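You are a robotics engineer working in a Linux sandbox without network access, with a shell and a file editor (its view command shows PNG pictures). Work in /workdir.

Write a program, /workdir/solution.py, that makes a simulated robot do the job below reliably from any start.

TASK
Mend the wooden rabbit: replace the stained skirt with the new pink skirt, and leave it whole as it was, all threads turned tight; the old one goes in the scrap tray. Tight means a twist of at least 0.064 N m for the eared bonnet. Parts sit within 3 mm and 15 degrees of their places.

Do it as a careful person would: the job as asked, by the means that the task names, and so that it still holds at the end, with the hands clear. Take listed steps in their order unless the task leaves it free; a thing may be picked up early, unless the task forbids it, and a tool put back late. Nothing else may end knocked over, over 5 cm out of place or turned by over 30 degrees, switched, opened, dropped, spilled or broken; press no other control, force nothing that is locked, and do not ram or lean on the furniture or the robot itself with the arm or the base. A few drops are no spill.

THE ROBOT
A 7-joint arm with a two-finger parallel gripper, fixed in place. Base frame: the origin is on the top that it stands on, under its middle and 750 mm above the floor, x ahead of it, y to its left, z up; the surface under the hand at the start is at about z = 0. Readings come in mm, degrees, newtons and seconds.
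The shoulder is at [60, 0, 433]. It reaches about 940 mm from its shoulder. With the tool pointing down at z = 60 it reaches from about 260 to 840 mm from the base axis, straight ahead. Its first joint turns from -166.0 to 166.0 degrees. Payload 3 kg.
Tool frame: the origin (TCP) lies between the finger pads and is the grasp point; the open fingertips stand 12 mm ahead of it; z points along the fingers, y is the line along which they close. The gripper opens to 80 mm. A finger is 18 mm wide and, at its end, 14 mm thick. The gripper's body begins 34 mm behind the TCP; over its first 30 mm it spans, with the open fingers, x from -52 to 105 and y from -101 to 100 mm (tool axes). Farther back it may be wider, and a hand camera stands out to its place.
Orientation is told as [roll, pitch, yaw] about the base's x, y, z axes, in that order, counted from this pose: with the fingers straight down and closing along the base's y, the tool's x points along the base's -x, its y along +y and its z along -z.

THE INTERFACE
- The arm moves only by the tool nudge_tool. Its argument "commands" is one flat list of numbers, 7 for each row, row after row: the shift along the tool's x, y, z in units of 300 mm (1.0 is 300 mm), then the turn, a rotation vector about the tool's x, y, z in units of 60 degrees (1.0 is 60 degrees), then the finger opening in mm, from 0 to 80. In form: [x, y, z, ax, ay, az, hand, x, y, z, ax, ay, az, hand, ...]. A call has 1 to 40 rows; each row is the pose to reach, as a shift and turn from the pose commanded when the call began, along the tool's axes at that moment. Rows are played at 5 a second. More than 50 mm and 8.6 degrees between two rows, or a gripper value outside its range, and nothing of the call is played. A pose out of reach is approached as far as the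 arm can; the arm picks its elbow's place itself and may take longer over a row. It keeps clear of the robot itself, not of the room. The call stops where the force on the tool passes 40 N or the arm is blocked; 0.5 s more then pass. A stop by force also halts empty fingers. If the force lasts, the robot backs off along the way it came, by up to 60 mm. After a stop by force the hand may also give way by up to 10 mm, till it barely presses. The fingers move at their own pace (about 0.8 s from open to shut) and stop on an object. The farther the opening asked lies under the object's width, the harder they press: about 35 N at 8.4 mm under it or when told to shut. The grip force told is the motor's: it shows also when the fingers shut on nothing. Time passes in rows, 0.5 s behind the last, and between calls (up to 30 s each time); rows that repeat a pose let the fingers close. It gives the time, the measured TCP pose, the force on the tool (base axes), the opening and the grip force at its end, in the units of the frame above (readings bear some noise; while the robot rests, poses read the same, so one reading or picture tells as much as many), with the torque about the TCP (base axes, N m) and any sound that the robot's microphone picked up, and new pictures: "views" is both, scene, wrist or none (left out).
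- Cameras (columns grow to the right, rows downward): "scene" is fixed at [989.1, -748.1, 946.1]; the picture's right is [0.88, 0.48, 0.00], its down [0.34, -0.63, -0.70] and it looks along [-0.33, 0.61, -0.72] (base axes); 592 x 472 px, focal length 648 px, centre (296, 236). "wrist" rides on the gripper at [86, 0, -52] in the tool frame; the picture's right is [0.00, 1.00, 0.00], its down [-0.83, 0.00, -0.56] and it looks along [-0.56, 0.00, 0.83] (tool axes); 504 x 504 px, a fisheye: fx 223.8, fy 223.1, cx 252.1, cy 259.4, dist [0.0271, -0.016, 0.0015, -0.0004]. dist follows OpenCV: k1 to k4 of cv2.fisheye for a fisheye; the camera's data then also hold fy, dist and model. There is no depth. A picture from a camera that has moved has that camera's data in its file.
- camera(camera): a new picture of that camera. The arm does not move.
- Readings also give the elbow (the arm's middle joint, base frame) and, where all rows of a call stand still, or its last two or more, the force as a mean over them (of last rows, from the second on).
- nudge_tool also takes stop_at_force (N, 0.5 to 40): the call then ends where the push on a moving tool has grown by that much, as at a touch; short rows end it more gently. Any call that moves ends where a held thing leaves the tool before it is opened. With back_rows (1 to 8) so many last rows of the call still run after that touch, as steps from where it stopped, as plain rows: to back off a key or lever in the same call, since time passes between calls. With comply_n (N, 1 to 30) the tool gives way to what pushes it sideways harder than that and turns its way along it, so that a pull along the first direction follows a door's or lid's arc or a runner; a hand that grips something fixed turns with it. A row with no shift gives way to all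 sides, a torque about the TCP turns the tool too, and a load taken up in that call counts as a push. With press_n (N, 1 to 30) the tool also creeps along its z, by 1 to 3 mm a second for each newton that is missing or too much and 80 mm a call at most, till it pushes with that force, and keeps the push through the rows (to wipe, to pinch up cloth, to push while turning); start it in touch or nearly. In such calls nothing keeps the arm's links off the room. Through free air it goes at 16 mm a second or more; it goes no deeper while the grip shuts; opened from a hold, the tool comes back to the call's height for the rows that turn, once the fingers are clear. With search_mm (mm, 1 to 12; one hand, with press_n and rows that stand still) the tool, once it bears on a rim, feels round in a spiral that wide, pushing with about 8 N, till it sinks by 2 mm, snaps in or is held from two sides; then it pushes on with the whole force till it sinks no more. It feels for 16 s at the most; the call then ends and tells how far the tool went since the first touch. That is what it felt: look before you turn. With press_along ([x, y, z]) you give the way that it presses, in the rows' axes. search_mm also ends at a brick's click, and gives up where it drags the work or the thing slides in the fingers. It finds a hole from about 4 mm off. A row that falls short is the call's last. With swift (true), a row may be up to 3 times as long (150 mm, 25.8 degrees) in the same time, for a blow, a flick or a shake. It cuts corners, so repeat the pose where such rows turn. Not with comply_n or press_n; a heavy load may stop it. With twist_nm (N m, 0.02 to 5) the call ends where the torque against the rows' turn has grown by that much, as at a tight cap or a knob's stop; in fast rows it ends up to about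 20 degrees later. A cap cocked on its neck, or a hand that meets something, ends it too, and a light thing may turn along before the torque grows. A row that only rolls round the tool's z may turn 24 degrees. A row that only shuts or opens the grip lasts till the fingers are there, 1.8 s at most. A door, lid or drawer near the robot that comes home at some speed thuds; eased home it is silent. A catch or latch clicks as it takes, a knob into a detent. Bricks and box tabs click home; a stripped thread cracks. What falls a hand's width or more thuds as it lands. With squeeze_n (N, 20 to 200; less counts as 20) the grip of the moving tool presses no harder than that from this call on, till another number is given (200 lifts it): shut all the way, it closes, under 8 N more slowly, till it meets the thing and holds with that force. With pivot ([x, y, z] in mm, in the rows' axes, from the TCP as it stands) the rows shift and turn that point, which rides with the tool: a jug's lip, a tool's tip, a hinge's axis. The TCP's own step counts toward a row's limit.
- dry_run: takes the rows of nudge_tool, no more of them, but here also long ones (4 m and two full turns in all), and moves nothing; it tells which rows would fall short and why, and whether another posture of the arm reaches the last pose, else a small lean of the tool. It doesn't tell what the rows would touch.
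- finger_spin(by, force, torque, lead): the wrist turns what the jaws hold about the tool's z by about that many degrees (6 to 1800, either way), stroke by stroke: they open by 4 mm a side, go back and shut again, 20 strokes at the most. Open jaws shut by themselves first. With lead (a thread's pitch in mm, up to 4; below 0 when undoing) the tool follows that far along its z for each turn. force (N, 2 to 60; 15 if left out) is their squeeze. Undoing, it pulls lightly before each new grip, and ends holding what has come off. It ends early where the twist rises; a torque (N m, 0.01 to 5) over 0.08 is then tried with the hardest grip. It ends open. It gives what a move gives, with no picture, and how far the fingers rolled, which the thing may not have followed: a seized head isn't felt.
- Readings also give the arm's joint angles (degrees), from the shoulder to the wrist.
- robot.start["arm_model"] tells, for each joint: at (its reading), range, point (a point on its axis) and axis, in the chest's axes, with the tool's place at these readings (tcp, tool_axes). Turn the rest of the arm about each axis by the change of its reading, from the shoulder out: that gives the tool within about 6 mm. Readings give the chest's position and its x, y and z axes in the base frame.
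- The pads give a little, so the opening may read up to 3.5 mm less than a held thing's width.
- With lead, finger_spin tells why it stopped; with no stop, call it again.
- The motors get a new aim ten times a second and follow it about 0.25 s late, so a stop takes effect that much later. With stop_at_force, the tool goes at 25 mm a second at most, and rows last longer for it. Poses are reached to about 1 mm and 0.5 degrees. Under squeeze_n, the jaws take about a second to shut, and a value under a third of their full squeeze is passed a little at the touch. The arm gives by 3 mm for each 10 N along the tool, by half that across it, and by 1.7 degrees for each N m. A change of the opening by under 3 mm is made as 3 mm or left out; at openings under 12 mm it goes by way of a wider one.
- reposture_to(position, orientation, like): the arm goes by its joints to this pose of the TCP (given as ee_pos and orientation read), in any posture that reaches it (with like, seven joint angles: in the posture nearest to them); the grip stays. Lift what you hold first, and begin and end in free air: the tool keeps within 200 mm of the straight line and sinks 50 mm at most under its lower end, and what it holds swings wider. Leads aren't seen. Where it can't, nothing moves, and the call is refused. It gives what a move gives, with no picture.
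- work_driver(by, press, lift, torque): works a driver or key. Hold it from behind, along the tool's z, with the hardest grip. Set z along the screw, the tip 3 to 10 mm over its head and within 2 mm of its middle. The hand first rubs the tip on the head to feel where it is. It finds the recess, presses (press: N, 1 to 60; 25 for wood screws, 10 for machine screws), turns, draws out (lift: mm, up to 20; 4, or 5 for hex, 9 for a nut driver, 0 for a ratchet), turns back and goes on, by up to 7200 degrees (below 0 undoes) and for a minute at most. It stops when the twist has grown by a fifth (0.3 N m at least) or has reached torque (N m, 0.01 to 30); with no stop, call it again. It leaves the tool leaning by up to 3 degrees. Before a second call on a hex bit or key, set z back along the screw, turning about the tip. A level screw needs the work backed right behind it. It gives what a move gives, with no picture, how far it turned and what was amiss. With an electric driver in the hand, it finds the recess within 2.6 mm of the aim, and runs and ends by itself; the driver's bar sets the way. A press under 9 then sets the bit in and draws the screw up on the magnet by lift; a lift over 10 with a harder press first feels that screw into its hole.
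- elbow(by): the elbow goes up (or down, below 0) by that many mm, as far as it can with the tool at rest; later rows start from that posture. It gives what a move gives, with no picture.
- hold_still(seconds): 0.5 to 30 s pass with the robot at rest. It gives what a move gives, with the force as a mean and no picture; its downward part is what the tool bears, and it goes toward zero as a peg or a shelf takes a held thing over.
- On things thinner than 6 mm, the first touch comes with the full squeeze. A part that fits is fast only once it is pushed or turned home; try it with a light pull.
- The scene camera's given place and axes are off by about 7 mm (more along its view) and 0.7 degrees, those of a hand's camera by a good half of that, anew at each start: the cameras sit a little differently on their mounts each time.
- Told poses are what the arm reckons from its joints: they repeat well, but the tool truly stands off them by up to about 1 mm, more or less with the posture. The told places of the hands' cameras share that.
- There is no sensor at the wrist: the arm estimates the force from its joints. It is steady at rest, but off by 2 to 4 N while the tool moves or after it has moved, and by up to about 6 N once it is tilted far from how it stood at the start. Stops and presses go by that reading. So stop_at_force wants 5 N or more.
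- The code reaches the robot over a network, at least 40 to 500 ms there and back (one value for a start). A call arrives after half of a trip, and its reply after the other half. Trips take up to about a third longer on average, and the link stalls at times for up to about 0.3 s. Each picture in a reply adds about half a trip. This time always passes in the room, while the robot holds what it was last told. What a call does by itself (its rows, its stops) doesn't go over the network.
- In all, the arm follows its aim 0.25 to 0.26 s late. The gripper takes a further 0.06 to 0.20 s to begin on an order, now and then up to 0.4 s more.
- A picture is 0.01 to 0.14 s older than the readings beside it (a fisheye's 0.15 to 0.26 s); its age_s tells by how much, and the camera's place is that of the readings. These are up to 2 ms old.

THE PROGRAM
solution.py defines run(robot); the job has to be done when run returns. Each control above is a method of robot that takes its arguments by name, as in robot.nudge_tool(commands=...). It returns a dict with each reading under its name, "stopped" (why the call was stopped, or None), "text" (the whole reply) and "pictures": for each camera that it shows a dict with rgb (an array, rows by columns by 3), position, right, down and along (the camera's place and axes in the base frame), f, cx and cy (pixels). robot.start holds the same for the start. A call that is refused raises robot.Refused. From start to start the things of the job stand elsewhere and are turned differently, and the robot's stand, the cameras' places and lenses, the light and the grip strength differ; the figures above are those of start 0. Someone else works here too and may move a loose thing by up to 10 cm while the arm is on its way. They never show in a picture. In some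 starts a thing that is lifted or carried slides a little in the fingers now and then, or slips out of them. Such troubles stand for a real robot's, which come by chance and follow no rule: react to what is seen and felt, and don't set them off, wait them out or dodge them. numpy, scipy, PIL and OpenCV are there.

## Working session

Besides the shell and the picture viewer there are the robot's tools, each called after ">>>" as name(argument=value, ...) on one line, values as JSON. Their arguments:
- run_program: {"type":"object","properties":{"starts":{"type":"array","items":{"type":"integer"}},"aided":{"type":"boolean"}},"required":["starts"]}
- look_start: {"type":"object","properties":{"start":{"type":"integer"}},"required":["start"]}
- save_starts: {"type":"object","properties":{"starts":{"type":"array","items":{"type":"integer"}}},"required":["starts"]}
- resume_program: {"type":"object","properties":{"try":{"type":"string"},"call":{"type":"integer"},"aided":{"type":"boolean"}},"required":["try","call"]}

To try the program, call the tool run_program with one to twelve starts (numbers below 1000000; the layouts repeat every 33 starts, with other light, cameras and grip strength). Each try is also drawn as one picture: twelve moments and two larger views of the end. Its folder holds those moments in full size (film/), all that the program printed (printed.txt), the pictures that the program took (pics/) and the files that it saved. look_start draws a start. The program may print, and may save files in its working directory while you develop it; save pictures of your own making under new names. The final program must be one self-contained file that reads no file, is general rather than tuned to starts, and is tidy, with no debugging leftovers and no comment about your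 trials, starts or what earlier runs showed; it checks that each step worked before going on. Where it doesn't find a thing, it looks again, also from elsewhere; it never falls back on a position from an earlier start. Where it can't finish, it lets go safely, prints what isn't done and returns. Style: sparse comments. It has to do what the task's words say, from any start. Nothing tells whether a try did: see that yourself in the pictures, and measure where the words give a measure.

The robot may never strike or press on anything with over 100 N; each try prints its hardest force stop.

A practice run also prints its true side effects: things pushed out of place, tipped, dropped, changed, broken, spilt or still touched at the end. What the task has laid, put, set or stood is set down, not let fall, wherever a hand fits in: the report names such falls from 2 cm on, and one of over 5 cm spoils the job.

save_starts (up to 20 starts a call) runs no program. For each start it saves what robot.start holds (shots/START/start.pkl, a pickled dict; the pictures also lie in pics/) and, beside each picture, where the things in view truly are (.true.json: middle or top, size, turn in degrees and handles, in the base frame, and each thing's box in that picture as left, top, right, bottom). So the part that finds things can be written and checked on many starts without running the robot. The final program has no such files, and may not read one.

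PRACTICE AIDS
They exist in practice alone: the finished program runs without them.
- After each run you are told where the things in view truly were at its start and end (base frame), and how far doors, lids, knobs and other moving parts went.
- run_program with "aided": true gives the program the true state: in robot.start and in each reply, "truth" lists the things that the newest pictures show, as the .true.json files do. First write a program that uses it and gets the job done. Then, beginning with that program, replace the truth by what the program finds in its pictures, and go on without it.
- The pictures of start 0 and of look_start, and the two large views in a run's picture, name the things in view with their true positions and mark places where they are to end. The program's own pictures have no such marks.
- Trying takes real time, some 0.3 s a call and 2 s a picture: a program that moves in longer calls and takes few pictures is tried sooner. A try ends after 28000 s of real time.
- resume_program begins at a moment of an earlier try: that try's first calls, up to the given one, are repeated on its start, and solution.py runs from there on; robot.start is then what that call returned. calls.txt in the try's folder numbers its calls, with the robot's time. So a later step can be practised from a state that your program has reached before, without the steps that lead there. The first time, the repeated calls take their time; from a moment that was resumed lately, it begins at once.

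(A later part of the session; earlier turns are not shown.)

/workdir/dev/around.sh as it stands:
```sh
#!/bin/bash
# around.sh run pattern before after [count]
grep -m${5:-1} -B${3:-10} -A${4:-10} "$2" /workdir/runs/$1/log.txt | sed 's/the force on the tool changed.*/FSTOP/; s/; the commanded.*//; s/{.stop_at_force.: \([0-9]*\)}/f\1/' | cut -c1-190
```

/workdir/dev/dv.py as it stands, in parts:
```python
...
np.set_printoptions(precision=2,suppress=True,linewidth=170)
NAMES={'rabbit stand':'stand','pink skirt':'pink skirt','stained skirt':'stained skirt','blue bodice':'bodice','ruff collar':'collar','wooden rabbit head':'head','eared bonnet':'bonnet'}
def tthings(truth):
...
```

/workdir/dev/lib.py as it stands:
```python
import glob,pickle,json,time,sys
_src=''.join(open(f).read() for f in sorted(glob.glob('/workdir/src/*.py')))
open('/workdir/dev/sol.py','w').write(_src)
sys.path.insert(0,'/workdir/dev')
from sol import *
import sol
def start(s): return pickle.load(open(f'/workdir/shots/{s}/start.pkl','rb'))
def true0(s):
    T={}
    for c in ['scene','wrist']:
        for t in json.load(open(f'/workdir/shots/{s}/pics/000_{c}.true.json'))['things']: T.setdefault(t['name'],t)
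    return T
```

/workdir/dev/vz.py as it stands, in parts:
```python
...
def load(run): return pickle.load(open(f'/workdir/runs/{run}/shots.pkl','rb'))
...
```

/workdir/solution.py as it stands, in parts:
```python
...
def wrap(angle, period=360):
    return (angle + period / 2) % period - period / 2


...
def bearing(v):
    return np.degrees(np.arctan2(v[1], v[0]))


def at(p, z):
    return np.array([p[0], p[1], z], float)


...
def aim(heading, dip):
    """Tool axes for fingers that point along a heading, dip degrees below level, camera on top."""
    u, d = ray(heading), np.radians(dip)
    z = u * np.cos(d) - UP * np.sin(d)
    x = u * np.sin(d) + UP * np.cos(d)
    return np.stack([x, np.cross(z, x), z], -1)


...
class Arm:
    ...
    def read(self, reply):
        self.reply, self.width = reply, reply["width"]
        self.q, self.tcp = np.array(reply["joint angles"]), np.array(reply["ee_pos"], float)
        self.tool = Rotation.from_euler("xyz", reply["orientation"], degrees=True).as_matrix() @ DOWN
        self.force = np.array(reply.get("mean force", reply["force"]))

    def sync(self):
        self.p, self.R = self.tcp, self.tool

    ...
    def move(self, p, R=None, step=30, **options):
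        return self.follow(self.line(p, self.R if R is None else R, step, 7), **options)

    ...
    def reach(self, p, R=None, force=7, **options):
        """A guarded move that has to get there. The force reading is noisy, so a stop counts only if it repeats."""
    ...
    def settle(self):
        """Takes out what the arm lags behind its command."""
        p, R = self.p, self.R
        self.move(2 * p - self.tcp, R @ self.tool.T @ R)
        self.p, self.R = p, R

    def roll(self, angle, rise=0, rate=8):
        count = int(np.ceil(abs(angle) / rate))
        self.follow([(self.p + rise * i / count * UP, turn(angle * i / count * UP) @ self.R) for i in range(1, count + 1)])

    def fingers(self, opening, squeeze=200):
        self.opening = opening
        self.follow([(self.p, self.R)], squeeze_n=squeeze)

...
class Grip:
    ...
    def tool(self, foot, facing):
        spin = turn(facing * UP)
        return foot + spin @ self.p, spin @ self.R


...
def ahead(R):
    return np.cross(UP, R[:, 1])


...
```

```bash
cd /workdir; dev/around.sh 022_start1 "TAKE_OFF bonnet" 0 44 | sed 's/\[ *-*[0-9]* *-*[0-9]* *-*[0-9]* *-*[0-9]* *-*[0-9]* *-*[0-9]* *\(-*[0-9]*\)\] /j7=\1 /'; dev/around.sh 022_start4 "THREAD held bonnet" 0 54 | sed 's/\[ *-*[0-9]* *-*[0-9]* *-*[0-9]* *-*[0-9]* *-*[0-9]* *-*[0-9]* *\(-*[0-9]*\)\] /j7=\1 /'
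```

```text
   28 TAKE_OFF bonnet   cpu 17
   45     #23 repos 0  [652.1, 15.9, 291.0] F [-1.5, -0.4, 1.1] Tz -0.04 w 79.9 j7=-128 
   48     #24 repos 0  [719.0, 1.9, 217.2] F [-0.3, -0.8, 0.9] Tz -0.03 w 79.9 j7=-83 
   48   went way 0 of 17 cost 0.8 heading -91 dip 90 dq [0 0 1 0 0 0 0]
   49     #25 nudge 1  [719.0, 1.9, 217.2] F [-0.3, -0.8, 0.8] Tz -0.02 w 50.0 j7=-83 
   50     #27 picture 7
   50   fit 0.87 like 0.68 moved [-0.4 -0.2  0.3] stand at [718.2 -58.8   0.3] err [-0.8 -0.8  0.3] df 1 tilt 0/0
   51     #28 nudge 1  [718.2, 0.9, 217.1] F [-0.2, -0.6, 0.9] Tz -0.03 w 50.0 j7=-83 
   54     #29 nudge 13 f7 [718.8, -59.5, 216.4] F [-0.2, -1.4, -0.7] Tz 0.05 w 50.0 j7=-89 
   56     #30 nudge 4 f7 [718.7, -59.0, 199.9] F [-0.4, -1.8, 0.4] Tz 0.23 w 50.0 j7=-88 
   56     #31 nudge 1  [718.6, -59.1, 199.8] F [-0.5, -1.4, 0.4] Tz 0.22 w 50.0 j7=-88 
   58     #32 nudge 1  [718.8, -58.8, 199.9] F [0.7, -0.3, 0.5] Tz 0.16 w 6.1 j7=-89 
   61     #33 nudge 12  [717.4, -59.2, 200.6] F [-0.5, 0.7, -2.6] Tz -0.06 w 6.1 j7=-170 
   63     #34 nudge 1  [718.0, -58.8, 201.4] F [-0.6, -0.6, -0.5] Tz 0.0 w 50.7 j7=-169 
   66     #35 nudge 9  [717.9, -59.4, 199.6] F [0.0, 0.0, -0.2] Tz 0.08 w 50.7 j7=-7 
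   67     #36 nudge 1  [718.1, -58.4, 199.7] F [-0.3, 2.5, 0.2] Tz 0.08 w 6.1 j7=-7 
   72     #37 nudge 23  [717.6, -59.8, 200.9] F [0.3, -1.7, 0.1] Tz 0.15 w 6.1 j7=-169 
   73     #38 nudge 1  [718.3, -59.2, 202.5] F [0.0, -0.4, -0.1] Tz 0.03 w 50.3 j7=-169 
   76     #39 nudge 9  [718.1, -58.8, 200.9] F [-0.5, 1.2, -0.6] Tz 0.13 w 50.3 j7=-7 
   77     #40 nudge 1  [718.1, -59.4, 201.0] F [-0.1, -1.1, -0.1] Tz 0.1 w 6.1 j7=-7 
   82     #41 nudge 23  [718.0, -59.6, 201.9] F [0.3, -1.5, -2.4] Tz 0.11 w 6.1 j7=-169 
   84     #42 nudge 1  [717.8, -58.8, 202.7] F [-1.3, -0.7, -0.1] Tz 0.07 w 50.7 j7=-169 
   86     #43 nudge 9  [718.3, -59.0, 201.9] F [-0.7, 0.1, 0.3] Tz -0.06 w 50.7 j7=-7 
   87     #44 nudge 1  [718.0, -59.6, 201.5] F [-1.0, -2.2, 0.4] Tz -0.01 w 6.1 j7=-8 
   92     #45 nudge 23  [718.2, -58.7, 202.9] F [1.2, -1.9, -0.3] Tz 0.13 w 6.1 j7=-169 
   94     #46 nudge 1  [717.8, -59.0, 203.6] F [-0.5, -0.7, -0.3] Tz 0.07 w 50.0 j7=-169 
   96     #47 nudge 9  [718.1, -58.6, 202.1] F [-1.5, -0.3, 0.9] Tz 0.13 w 50.0 j7=-8 
   98     #48 nudge 1  [718.1, -59.5, 201.9] F [-1.1, -3.2, 0.6] Tz 0.06 w 6.1 j7=-8 
  103     #49 nudge 23  [718.6, -59.0, 203.2] F [1.9, -1.6, 0.5] Tz 0.16 w 6.1 j7=-170 
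  104     #50 nudge 1  [718.3, -59.0, 204.0] F [0.3, -1.1, -0.2] Tz 0.2 w 50.0 j7=-170 
  106     #51 nudge 9  [717.8, -59.7, 201.9] F [-0.4, -1.1, 0.8] Tz -0.1 w 50.0 j7=-7 
  108     #52 nudge 1  [717.8, -59.6, 201.9] F [-0.2, -1.4, 0.9] Tz -0.11 w 5.8 j7=-8 
  113     #53 nudge 23  [717.9, -59.2, 204.1] F [1.4, 0.4, -1.0] Tz -0.02 w 6.1 j7=-170 
  114     #54 nudge 1  [717.7, -59.3, 204.1] F [-0.7, -0.7, -0.5] Tz -0.03 w 49.6 j7=-170 
  116     #55 nudge 9  [718.1, -58.7, 203.2] F [-1.0, 0.1, 0.6] Tz 0.24 w 49.6 j7=-8 
  118     #56 nudge 1  [718.1, -59.1, 203.0] F [-1.5, -0.6, 0.3] Tz 0.23 w 6.1 j7=-8 
  121     #57 nudge 14  [718.3, -59.2, 204.2] F [1.1, -1.8, 1.1] Tz -0.06 w 6.1 j7=-106 
  122     #58 nudge 1  [718.2, -59.2, 204.2] F [0.8, -1.8, 0.9] Tz -0.05 w 6.1 j7=-106 
  123     #59 nudge 3 f6 [718.3, -58.8, 216.8] F [-1.3, 0.5, 0.6] Tz -0.04 w 6.1 j7=-106 
  124     #60 nudge 3  [717.6, 0.7, 216.6] F [0.5, -0.6, 0.4] Tz 0.15 w 6.1 j7=-83 
  124 PARK held bonnet cpu 18
  125     #62 picture 8
  125   fit 0.94 like 0.52 moved [0.  1.5 0.2] bonnet at [718.    2.3 178. ] err [-0.1 -0.7  2. ] df -1 tilt 0/1
  131     #63 repos 0  [746.8, -126.0, 348.1] F [-1.2, -0.8, 0.1] Tz 0.09 w 6.1 j7=-4 
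  134     #64 repos 0  [529.8, -266.2, 149.9] F [-0.3, 0.3, 0.5] Tz 0.03 w 6.1 j7=89 
  588 THREAD held bonnet cpu 37
  589     #329 nudge 2  [616.8, -36.9, 217.1] F [-0.3, 0.3, -0.1] Tz 0.02 w 6.1 j7=-76 
  590     #330 nudge 1  [617.9, -37.1, 217.1] F [-0.4, -0.6, -0.4] Tz 0.06 w 6.1 j7=-77 
  590     #331 nudge 1  [617.8, -36.9, 214.2] F [0.1, -0.1, 0.0] Tz 0.0 w 6.1 j7=-77 
  592     #332 nudge 10 f5 [617.8, -36.9, 208.8] F [-0.3, 0.0, 0.7] Tz 0.02 w 6.1 j7=-77 stopped in row 7: FSTOP
  593     #333 nudge 1  [617.4, -37.2, 214.1] F [-0.4, -1.3, -0.6] Tz -0.02 w 6.1 j7=-77 
  594     #334 nudge 1  [618.6, -37.4, 214.1] F [0.8, -1.3, -0.2] Tz 0.01 w 6.1 j7=-77 
  596     #335 nudge 10 f5 [618.3, -37.3, 209.5] F [-0.6, -0.9, 1.0] Tz 0.09 w 6.1 j7=-77 stopped in row 5: FSTOP
  596     #336 nudge 1  [618.2, -37.3, 214.2] F [-0.5, -0.9, -1.4] Tz -0.1 w 6.1 j7=-77 
  597     #337 nudge 1  [618.9, -36.2, 214.4] F [0.2, 0.1, -1.4] Tz -0.02 w 6.1 j7=-77 
  599     #338 nudge 10 f5 [618.7, -35.8, 210.3] F [0.3, -0.8, 0.8] Tz 0.01 w 6.1 j7=-77 stopped in row 6: FSTOP
  600     #339 nudge 1  [618.6, -35.9, 214.0] F [-0.1, -1.0, -1.0] Tz -0.05 w 6.1 j7=-77 
  601     #340 nudge 1  [616.7, -35.2, 214.3] F [-0.1, -0.9, -0.8] Tz -0.15 w 6.1 j7=-77 
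  602     #341 nudge 10 f5 [616.9, -35.4, 210.3] F [0.3, -0.3, -0.7] Tz -0.06 w 6.1 j7=-77 stopped in row 5: FSTOP
  603     #342 nudge 1  [616.5, -35.4, 214.3] F [-0.2, 0.1, -0.7] Tz -0.12 w 6.1 j7=-77 
  604     #343 nudge 1  [615.1, -37.4, 213.9] F [-0.3, 0.2, -0.6] Tz -0.19 w 6.1 j7=-77 
  606     #344 nudge 10 f5 [616.0, -37.7, 208.6] F [-1.0, -0.5, -0.8] Tz 0.03 w 6.1 j7=-77 stopped in row 7: FSTOP
  607     #345 nudge 1  [614.9, -37.1, 214.1] F [0.3, -0.8, -0.7] Tz -0.14 w 6.1 j7=-77 
  608     #346 nudge 1  [615.7, -38.7, 214.5] F [0.0, 0.3, -0.8] Tz -0.11 w 6.1 j7=-77 
  611     #347 nudge 10 f5 [616.2, -38.3, 203.2] F [1.3, -0.3, -0.1] Tz 0.0 w 6.1 j7=-77 stopped in row 10: FSTOP
  614     #348 nudge 12  [615.7, -38.5, 202.9] F [0.5, -1.0, -0.9] Tz -0.05 w 6.1 j7=4 
  615     #349 nudge 1  [615.7, -38.5, 202.9] F [0.2, -0.6, -0.4] Tz -0.03 w 50.2 j7=4 
  618     #350 nudge 9  [615.6, -38.6, 203.4] F [-0.7, -1.3, -0.3] Tz -0.03 w 50.2 j7=-159 
  619     #351 nudge 1  [615.6, -38.6, 203.2] F [-1.2, -1.5, 0.2] Tz 0.01 w 6.1 j7=-158 
  625     #352 nudge 23  [615.8, -38.7, 203.0] F [1.1, -2.6, -0.8] Tz -0.13 w 6.1 j7=4 
  626     #353 nudge 1  [615.8, -38.6, 202.9] F [0.2, -0.1, -1.4] Tz -0.12 w 50.0 j7=4 
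  628     #354 nudge 9  [615.8, -38.1, 202.9] F [-0.6, 0.5, 0.2] Tz 0.0 w 50.0 j7=-159 
  630     #355 nudge 1  [615.5, -38.9, 202.7] F [-0.9, -2.0, -0.2] Tz 0.1 w 6.1 j7=-159 
  635     #356 nudge 23  [615.7, -38.0, 202.5] F [-0.7, -1.8, -0.3] Tz 0.01 w 6.1 j7=4 
  636     #357 nudge 1  [615.7, -38.3, 202.4] F [-0.2, -0.3, -0.7] Tz 0.02 w 50.2 j7=4 
  639     #358 nudge 9  [615.8, -38.2, 201.8] F [0.2, -0.3, -0.8] Tz 0.07 w 50.2 j7=-159 
  640     #359 nudge 1  [615.6, -38.9, 201.8] F [-0.9, -2.2, -0.4] Tz 0.0 w 6.1 j7=-159 
  645     #360 nudge 23  [615.2, -38.4, 201.5] F [-1.4, -3.0, 0.1] Tz 0.14 w 6.1 j7=4 
  647     #361 nudge 1  [615.7, -38.6, 201.5] F [-0.4, -0.3, 0.0] Tz 0.02 w 50.0 j7=4 
  649     #362 nudge 9  [615.6, -39.0, 201.3] F [-0.3, -0.4, -1.1] Tz -0.01 w 50.0 j7=-159 
  651     #363 nudge 1  [615.4, -38.8, 201.3] F [-0.8, -1.7, -0.1] Tz -0.07 w 6.1 j7=-159 
  656     #364 nudge 23  [615.3, -38.2, 200.8] F [-2.4, -0.1, 0.2] Tz 0.08 w 6.1 j7=4 
  657     #365 nudge 1  [615.5, -37.9, 201.0] F [-0.2, -1.1, -0.1] Tz -0.05 w 50.0 j7=4 
  660     #366 nudge 9  [615.7, -38.4, 201.2] F [0.1, -0.6, 0.6] Tz -0.05 w 50.0 j7=-159 
  661     #367 nudge 1  [615.6, -38.6, 200.4] F [-0.8, -2.2, -0.8] Tz -0.03 w 6.1 j7=-159 
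  667     #368 nudge 23  [615.7, -38.1, 200.5] F [-2.4, 0.8, 0.5] Tz 0.07 w 6.1 j7=4 
  668     #369 nudge 1  [615.7, -37.8, 200.6] F [-0.1, -0.2, -0.1] Tz 0.09 w 50.4 j7=4 
  670     #370 nudge 9  [615.9, -38.0, 200.2] F [0.5, -0.8, -0.2] Tz -0.15 w 50.4 j7=-160 
  672     #371 nudge 1  [615.9, -38.0, 200.1] F [0.2, -1.1, -0.3] Tz -0.08 w 5.9 j7=-160 
  675     #372 nudge 13  [615.6, -39.4, 199.8] F [0.1, -4.2, 0.2] Tz 0.16 w 5.9 j7=-70 
  676     #373 nudge 1  [615.8, -37.9, 200.1] F [0.2, -1.1, 0.2] Tz 0.19 w 50.0 j7=-69 
  678     #374 nudge 4 f7 [615.6, -37.7, 216.6] F [0.0, -1.0, -1.4] Tz -0.21 w 50.0 j7=-68 
  679     #375 nudge 2  [646.4, 13.2, 216.7] F [-0.5, -0.2, -0.7] Tz 0.1 w 50.0 j7=-63 
  680     #377 picture 52
  680   fit 0.92 like 0.69 moved [-1.  -1.5  0. ] stand at [616.  -38.7   0. ] err [0.  0.3 0. ] df 11 tilt 0/0
  680 END cpu 37
```

```bash
cd /workdir; cat > dev/tr.py <<'EOF'
from dv import *
def shots(r): return pickle.load(open(f'/workdir/runs/{r}/shots.pkl','rb'))
if __name__=='__main__':
  for r in sys.argv[1:]:
    S=shots(r); last={}; print('==',r)
    for i,s in enumerate(S['shots']):
        for t in s['truth'] or []:
            if t['name'] in('rabbit stand','eared bonnet'):
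                k=(round(t['yaw']-90),tuple(t['centre'][:2]),t['foot_top_z'][0])
                if last.get(t['name'])!=k: print(i,s['n'],t['name'][:8],k)
                last[t['name']]=k
EOF
cd dev; python tr.py 021_start0 022_start1 022_start4 022_start5 | awk '/==/{printf "\n%s\n",$0;next}{printf "%s | ",$0}' | sed 's/rabbit s/S/g; s/eared bo/B/g; s/\.0//g'
```

```text
== 021_start0
0 3 S (-51, (641, -31), 0) | 0 3 B (-51, (641, -31), 161) | 8 63 S (-32, (641, -31), 0) | 8 63 B (-51, (687, 5), 178) | 9 67 B (75, (564, 189), 111) | 10 75 B (74, (564, 190), 0) | 
== 022_start1
0 3 S (-1, (719, -58), 0) | 0 3 B (-1, (719, -58), 161) | 8 62 S (11, (720, -59), 0) | 8 62 B (0, (718, 3), 176) | 9 66 B (-240, (528, -267), 110) | 10 74 B (-241, (530, -266), 0) | 45 303 S (11, (721, -59), 0) | 50 329 B (-242, (530, -267), 110) | 51 332 B (-169, (730, -119), 178) | 52 367 S (4, (720, -58), 0) | 52 367 B (-176, (720, -58), 161) | 
== 022_start4
0 3 S (-22, (617, -38), 0) | 0 3 B (-22, (617, -38), 161) | 8 60 S (-21, (617, -38), 0) | 8 60 B (-22, (639, 18), 177) | 9 64 B (-270, (565, 143), 110) | 10 72 B (-269, (565, 143), 0) | 50 323 B (-269, (564, 143), 110) | 51 327 B (-23, (642, 20), 177) | 52 377 S (-42, (616, -39), 0) | 52 377 B (-31, (616, -39), 161) | 
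== 022_start5
0 3 S (2, (697, -44), 0) | 0 3 B (2, (697, -44), 161) | 8 61 S (11, (695, -45), 0) | 8 61 B (1, (693, 15), 177) | 9 65 B (-195, (642, -434), 110) | 10 73 B (-195, (642, -434), 0) | 28 186 S (11, (694, -46), 0) | 44 298 S (11, (694, -45), 0) | 59 399 B (-194, (643, -434), 111) | 60 403 B (11, (682, 14), 178) | 62 409 B (32, (661, 6), 177) | 63 444 S (-2, (694, -46), 0) | 63 444 B (24, (694, -46), 161) | 
```

```bash
cd /workdir; cat > dev/e12.py <<'EOF'


def run(robot):
    np.set_printoptions(precision=2,suppress=True,linewidth=200)
    st=dict(robot.start)
    class A(Arm):
        def __init__(s,robot):
            s.robot=robot; s.opening=50; s.read(robot.start); s.sync()
    arm=A(robot)
    def T():
        t={x['name']:x for x in robot.camera(camera='scene')['truth']}
        return t['eared bonnet'],t['rabbit stand']
    def show(tag):
        txt=[l for l in arm.reply['text'].split('\n') if 'sound' in l or 'heard' in l]
        arm.read(robot.hold_still(seconds=0.6)); b,s=T()
        print(tag,'tcp',arm.tcp,'F',arm.force,'Tz',arm.reply['ft_torque'][2],'w',arm.width,'hand %.1f'%bearing(arm.tool[:,1]),'B',b['yaw']-90,'S',s['yaw']-90,s['centre'][:2],'rel',b['yaw']-s['yaw'],b['foot_top_z'],txt)
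    b,s=T(); print(b); print(s)
    f=b['yaw']-90
    side=min((90,270),key=lambda a:abs(wrap(f+a-bearing(ahead(arm.R)))))
    R=aim(f+side,90); arm.move(at(s['centre'],217),R); arm.reach(at(s['centre'],200)); arm.settle(); arm.fingers(0); show('grip')
    z=arm.p[2]
    for press in (0,0,0,0,0,0,1,1,1,2,2,2,3,3,3,5,5,5,8,8,8):
        arm.move(at(arm.p,z-press)); arm.roll(-4,0,rate=1); show('press %d'%press)
EOF
cat src/*.py dev/e12.py > solution.py
```

```text
(no output)
```

>>> resume_program(try="022_start4", call=377, aided=true)

```text
start 4: the program ran to its end; ended at 765 s after 91 calls; force stops 0; side effects: bunny hat is still touched; picture: runs/023_start4/film.png
truly, at the start (base frame, mm): rabbit stand middle [617.0, -38.0, 86.0], turned 68.0 degrees; pink skirt middle [721.0, -221.0, 25.0], turned -18.0 degrees; blue bodice middle [621.0, -39.0, 91.0], turned 68.0 degrees; ruff collar middle [617.0, -38.0, 115.0], turned 68.0 degrees; wooden rabbit head middle [621.0, -39.0, 140.0], turned 68.0 degrees; eared bonnet middle [617.0, -38.0, 194.0], turned 68.0 degrees; stained skirt middle [617.0, -38.0, 47.0], turned 68.0 degrees; scrap tray top [660.0, 125.0, 4.0], turned 90.0 degrees; ball of yarn middle [427.0, 153.0, 55.0], turned 99.0 degrees; ball of yarn middle [320.0, 137.0, 48.0], turned -94.0 degrees; ball of yarn middle [379.0, 67.0, 104.0], turned -70.0 degrees
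truly, at the end (base frame, mm): rabbit stand middle [613.0, -38.0, 86.0], turned -9.0 degrees; pink skirt middle [614.0, -38.0, 47.0], turned -22.0 degrees; blue bodice middle [612.0, -42.0, 91.0], turned -8.0 degrees; ruff collar middle [613.0, -38.0, 115.0], turned -4.0 degrees; wooden rabbit head middle [612.0, -41.0, 140.0], turned -10.0 degrees; eared bonnet middle [613.0, -38.0, 194.0], turned -12.0 degrees; stained skirt middle [664.0, 124.0, 29.0], turned 150.0 degrees; scrap tray top [660.0, 125.0, 4.0], turned 90.0 degrees; ball of yarn middle [448.0, 1.0, 49.0], turned -83.0 degrees; scrap tray middle [660.0, 125.0, 11.0], turned 90.0 degrees; ball of yarn middle [379.0, 67.0, 104.0], turned -70.0 degrees; wicker basket middle [390.0, 70.0, 43.0], turned -82.0 degrees; ball of yarn middle [427.0, 153.0, 55.0], turned 99.0 degrees; ball of yarn middle [337.0, -14.0, 53.0], turned 110.0 degrees; doll ear middle [269.0, -163.0, 224.0], turned to 0.1 degrees (shut -60.0, open 60.0); ball of yarn middle [320.0, 137.0, 48.0], turned -94.0 degrees
truly, parts that move: doll ear turns from -60 (shut) to 60 (open) degrees: 0.1 at the start, 0.1 to 0.1 on the way, 0.1 at the end; doll ear turns from -60 (shut) to 60 (open) degrees: 0.1 at the start, 0.1 to 0.1 on the way, 0.1 at the end; far doll arm turns from -40 (shut) to 170 (open) degrees: 0 at the start, 0 to 0 on the way, 0 at the end; doll ear turns from -60 (shut) to 60 (open) degrees: 0.1 at the start, 0.1 to 0.1 on the way, 0.1 at the end; doll leg turns from -12 (shut) to 85 (open) degrees: -0.1 at the start, -0.1 to -0.1 on the way, -0.1 at the end
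.0 [616.0, -39.0] rel -1.0 [161.0, 227.0] []
press 0 tcp [616.6 -38.1 200. ] F [ 0.07 -0.96  0.58] Tz 0.22 w 6.1 hand 133.3 B -46.0 S -43.0 [616.0, -38.0] rel -3.0 [161.0, 227.0] []
press 0 tcp [617.2 -38.7 199.8] F [-0.3  -1.35  0.27] Tz 0.35 w 6.1 hand 129.2 B -50.0 S -47.0 [617.0, -39.0] rel -3.0 [161.0, 227.0] []
press 0 tcp [616.2 -38.5 199.8] F [ 0.48  0.41 -0.82] Tz 0.18 w 6.1 hand 125.3 B -54.0 S -51.0 [616.0, -39.0] rel -3.0 [161.0, 227.0] []
press 1 tcp [617.3 -38.2 199.9] F [ 1.05 -0.73  3.1 ] Tz 0.31 w 6.3 hand 121.6 B -57.0 S -55.0 [616.0, -39.0] rel -2.0 [161.0, 227.0] []
press 1 tcp [616.4 -39.6 200. ] F [-1.85 -0.97  3.47] Tz 0.25 w 6.1 hand 117.2 B -62.0 S -59.0 [616.0, -40.0] rel -3.0 [161.0, 227.0] []
press 1 tcp [616.5 -38.5 199.9] F [-0.81 -0.8   2.14] Tz 0.28 w 6.3 hand 113.4 B -65.0 S -63.0 [616.0, -39.0] rel -2.0 [161.0, 227.0] []
press 2 tcp [616.9 -38.2 199.9] F [-0.18 -1.04  5.1 ] Tz 0.34 w 6.3 hand 109.6 B -69.0 S -66.0 [616.0, -38.0] rel -3.0 [161.0, 227.0] []
press 2 tcp [616.9 -39.  199.8] F [ 2.53 -0.39  4.31] Tz 0.16 w 6.1 hand 105.3 B -74.0 S -71.0 [616.0, -39.0] rel -3.0 [161.0, 227.0] []
press 2 tcp [616.7 -38.9 199.7] F [-1.45 -0.47  6.31] Tz 0.3 w 6.3 hand 101.8 B -76.0 S -74.0 [615.0, -39.0] rel -2.0 [161.0, 227.0] []
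press 3 tcp [616.8 -39.  199.6] F [ 0.97 -0.69  7.33] Tz 0.42 w 7.2 hand 97.8 B -77.0 S -74.0 [615.0, -39.0] rel -3.0 [161.0, 227.0] []
press 3 tcp [617.1 -39.1 199.4] F [ 0.59 -0.88  6.54] Tz 0.36 w 8.2 hand 93.6 B -78.0 S -75.0 [615.0, -39.0] rel -3.0 [161.0, 227.0] []
press 3 tcp [616.7 -39.1 199.1] F [ 1.19 -0.14  5.03] Tz 0.26 w 6.1 hand 89.3 B -89.0 S -86.0 [614.0, -39.0] rel -3.0 [161.0, 227.0] []
press 5 tcp [616.8 -39.1 199. ] F [ 0.07 -0.61  9.83] Tz 0.55 w 6.7 hand 85.8 B -89.0 S -87.0 [614.0, -39.0] rel -2.0 [161.0, 227.0] []
press 5 tcp [617.  -39.2 198.8] F [-0.37  0.01  9.04] Tz 0.65 w 8.0 hand 81.6 B -89.0 S -87.0 [614.0, -39.0] rel -2.0 [161.0, 227.0] []
press 5 tcp [617.4 -38.8 198.3] F [-1.04 -0.5   8.23] Tz 0.48 w 6.7 hand 77.5 B -97.0 S -95.0 [614.0, -38.0] rel -2.0 [161.0, 227.0] []
press 8 tcp [617.7 -38.8 197.9] F [-1.01 -1.73 13.08] Tz 0.5 w 7.4 hand 73.7 B -98.0 S -95.0 [614.0, -38.0] rel -3.0 [161.0, 227.0] []
press 8 tcp [617.9 -39.  197.5] F [ 0.42 -1.63 14.08] Tz 0.48 w 8.6 hand 69.5 B -98.0 S -95.0 [614.0, -38.0] rel -3.0 [161.0, 227.0] []
press 8 tcp [618.1 -39.  197. ] F [ 0.8  -2.05 11.26] Tz 0.4 w 8.4 hand 65.6 B -102.0 S -99.0 [613.0, -38.0] rel -3.0 [161.0, 227.0] []
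```

```bash
cd /workdir; head -9 runs/023_start4/printed.txt | cut -c1-400
```

```text
{'name': 'eared bonnet', 'centre': [616.0, -39.0, 194.0], 'size': [54.0, 54.0, 66.0], 'yaw': 59.0, 'tilt': 0, 'foot_top_z': [161.0, 227.0]}
{'name': 'rabbit stand', 'centre': [616.0, -39.0, 86.0], 'size': [104.0, 104.0, 171.0], 'yaw': 48.0, 'tilt': 0, 'foot_top_z': [0.0, 171.0]}
grip tcp [616.6 -38.3 200. ] F [0.79 0.06 0.01] Tz 0.11 w 6.1 hand 149.0 B -31.0 S -42.0 [616.0, -39.0] rel 11.0 [161.0, 227.0] []
press 0 tcp [616.7 -38.3 200. ] F [-0.12 -0.97  0.6 ] Tz 0.25 w 6.1 hand 145.2 B -35.0 S -42.0 [616.0, -39.0] rel 7.0 [161.0, 227.0] []
press 0 tcp [616.7 -38.3 200. ] F [ 0.6  -0.06 -0.32] Tz 0.1 w 6.1 hand 141.0 B -39.0 S -42.0 [616.0, -39.0] rel 3.0 [161.0, 227.0] []
press 0 tcp [616.7 -38.3 200. ] F [-0.78 -0.62  0.32] Tz 0.03 w 6.1 hand 137.0 B -43.0 S -42.0 [616.0, -39.0] rel -1.0 [161.0, 227.0] []
press 0 tcp [616.6 -38.1 200. ] F [ 0.07 -0.96  0.58] Tz 0.22 w 6.1 hand 133.3 B -46.0 S -43.0 [616.0, -38.0] rel -3.0 [161.0, 227.0] []
press 0 tcp [617.2 -38.7 199.8] F [-0.3  -1.35  0.27] Tz 0.35 w 6.1 hand 129.2 B -50.0 S -47.0 [617.0, -39.0] rel -3.0 [161.0, 227.0] []
press 0 tcp [616.2 -38.5 199.8] F [ 0.48  0.41 -0.82] Tz 0.18 w 6.1 hand 125.3 B -54.0 S -51.0 [616.0, -39.0] rel -3.0 [161.0, 227.0] []
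```

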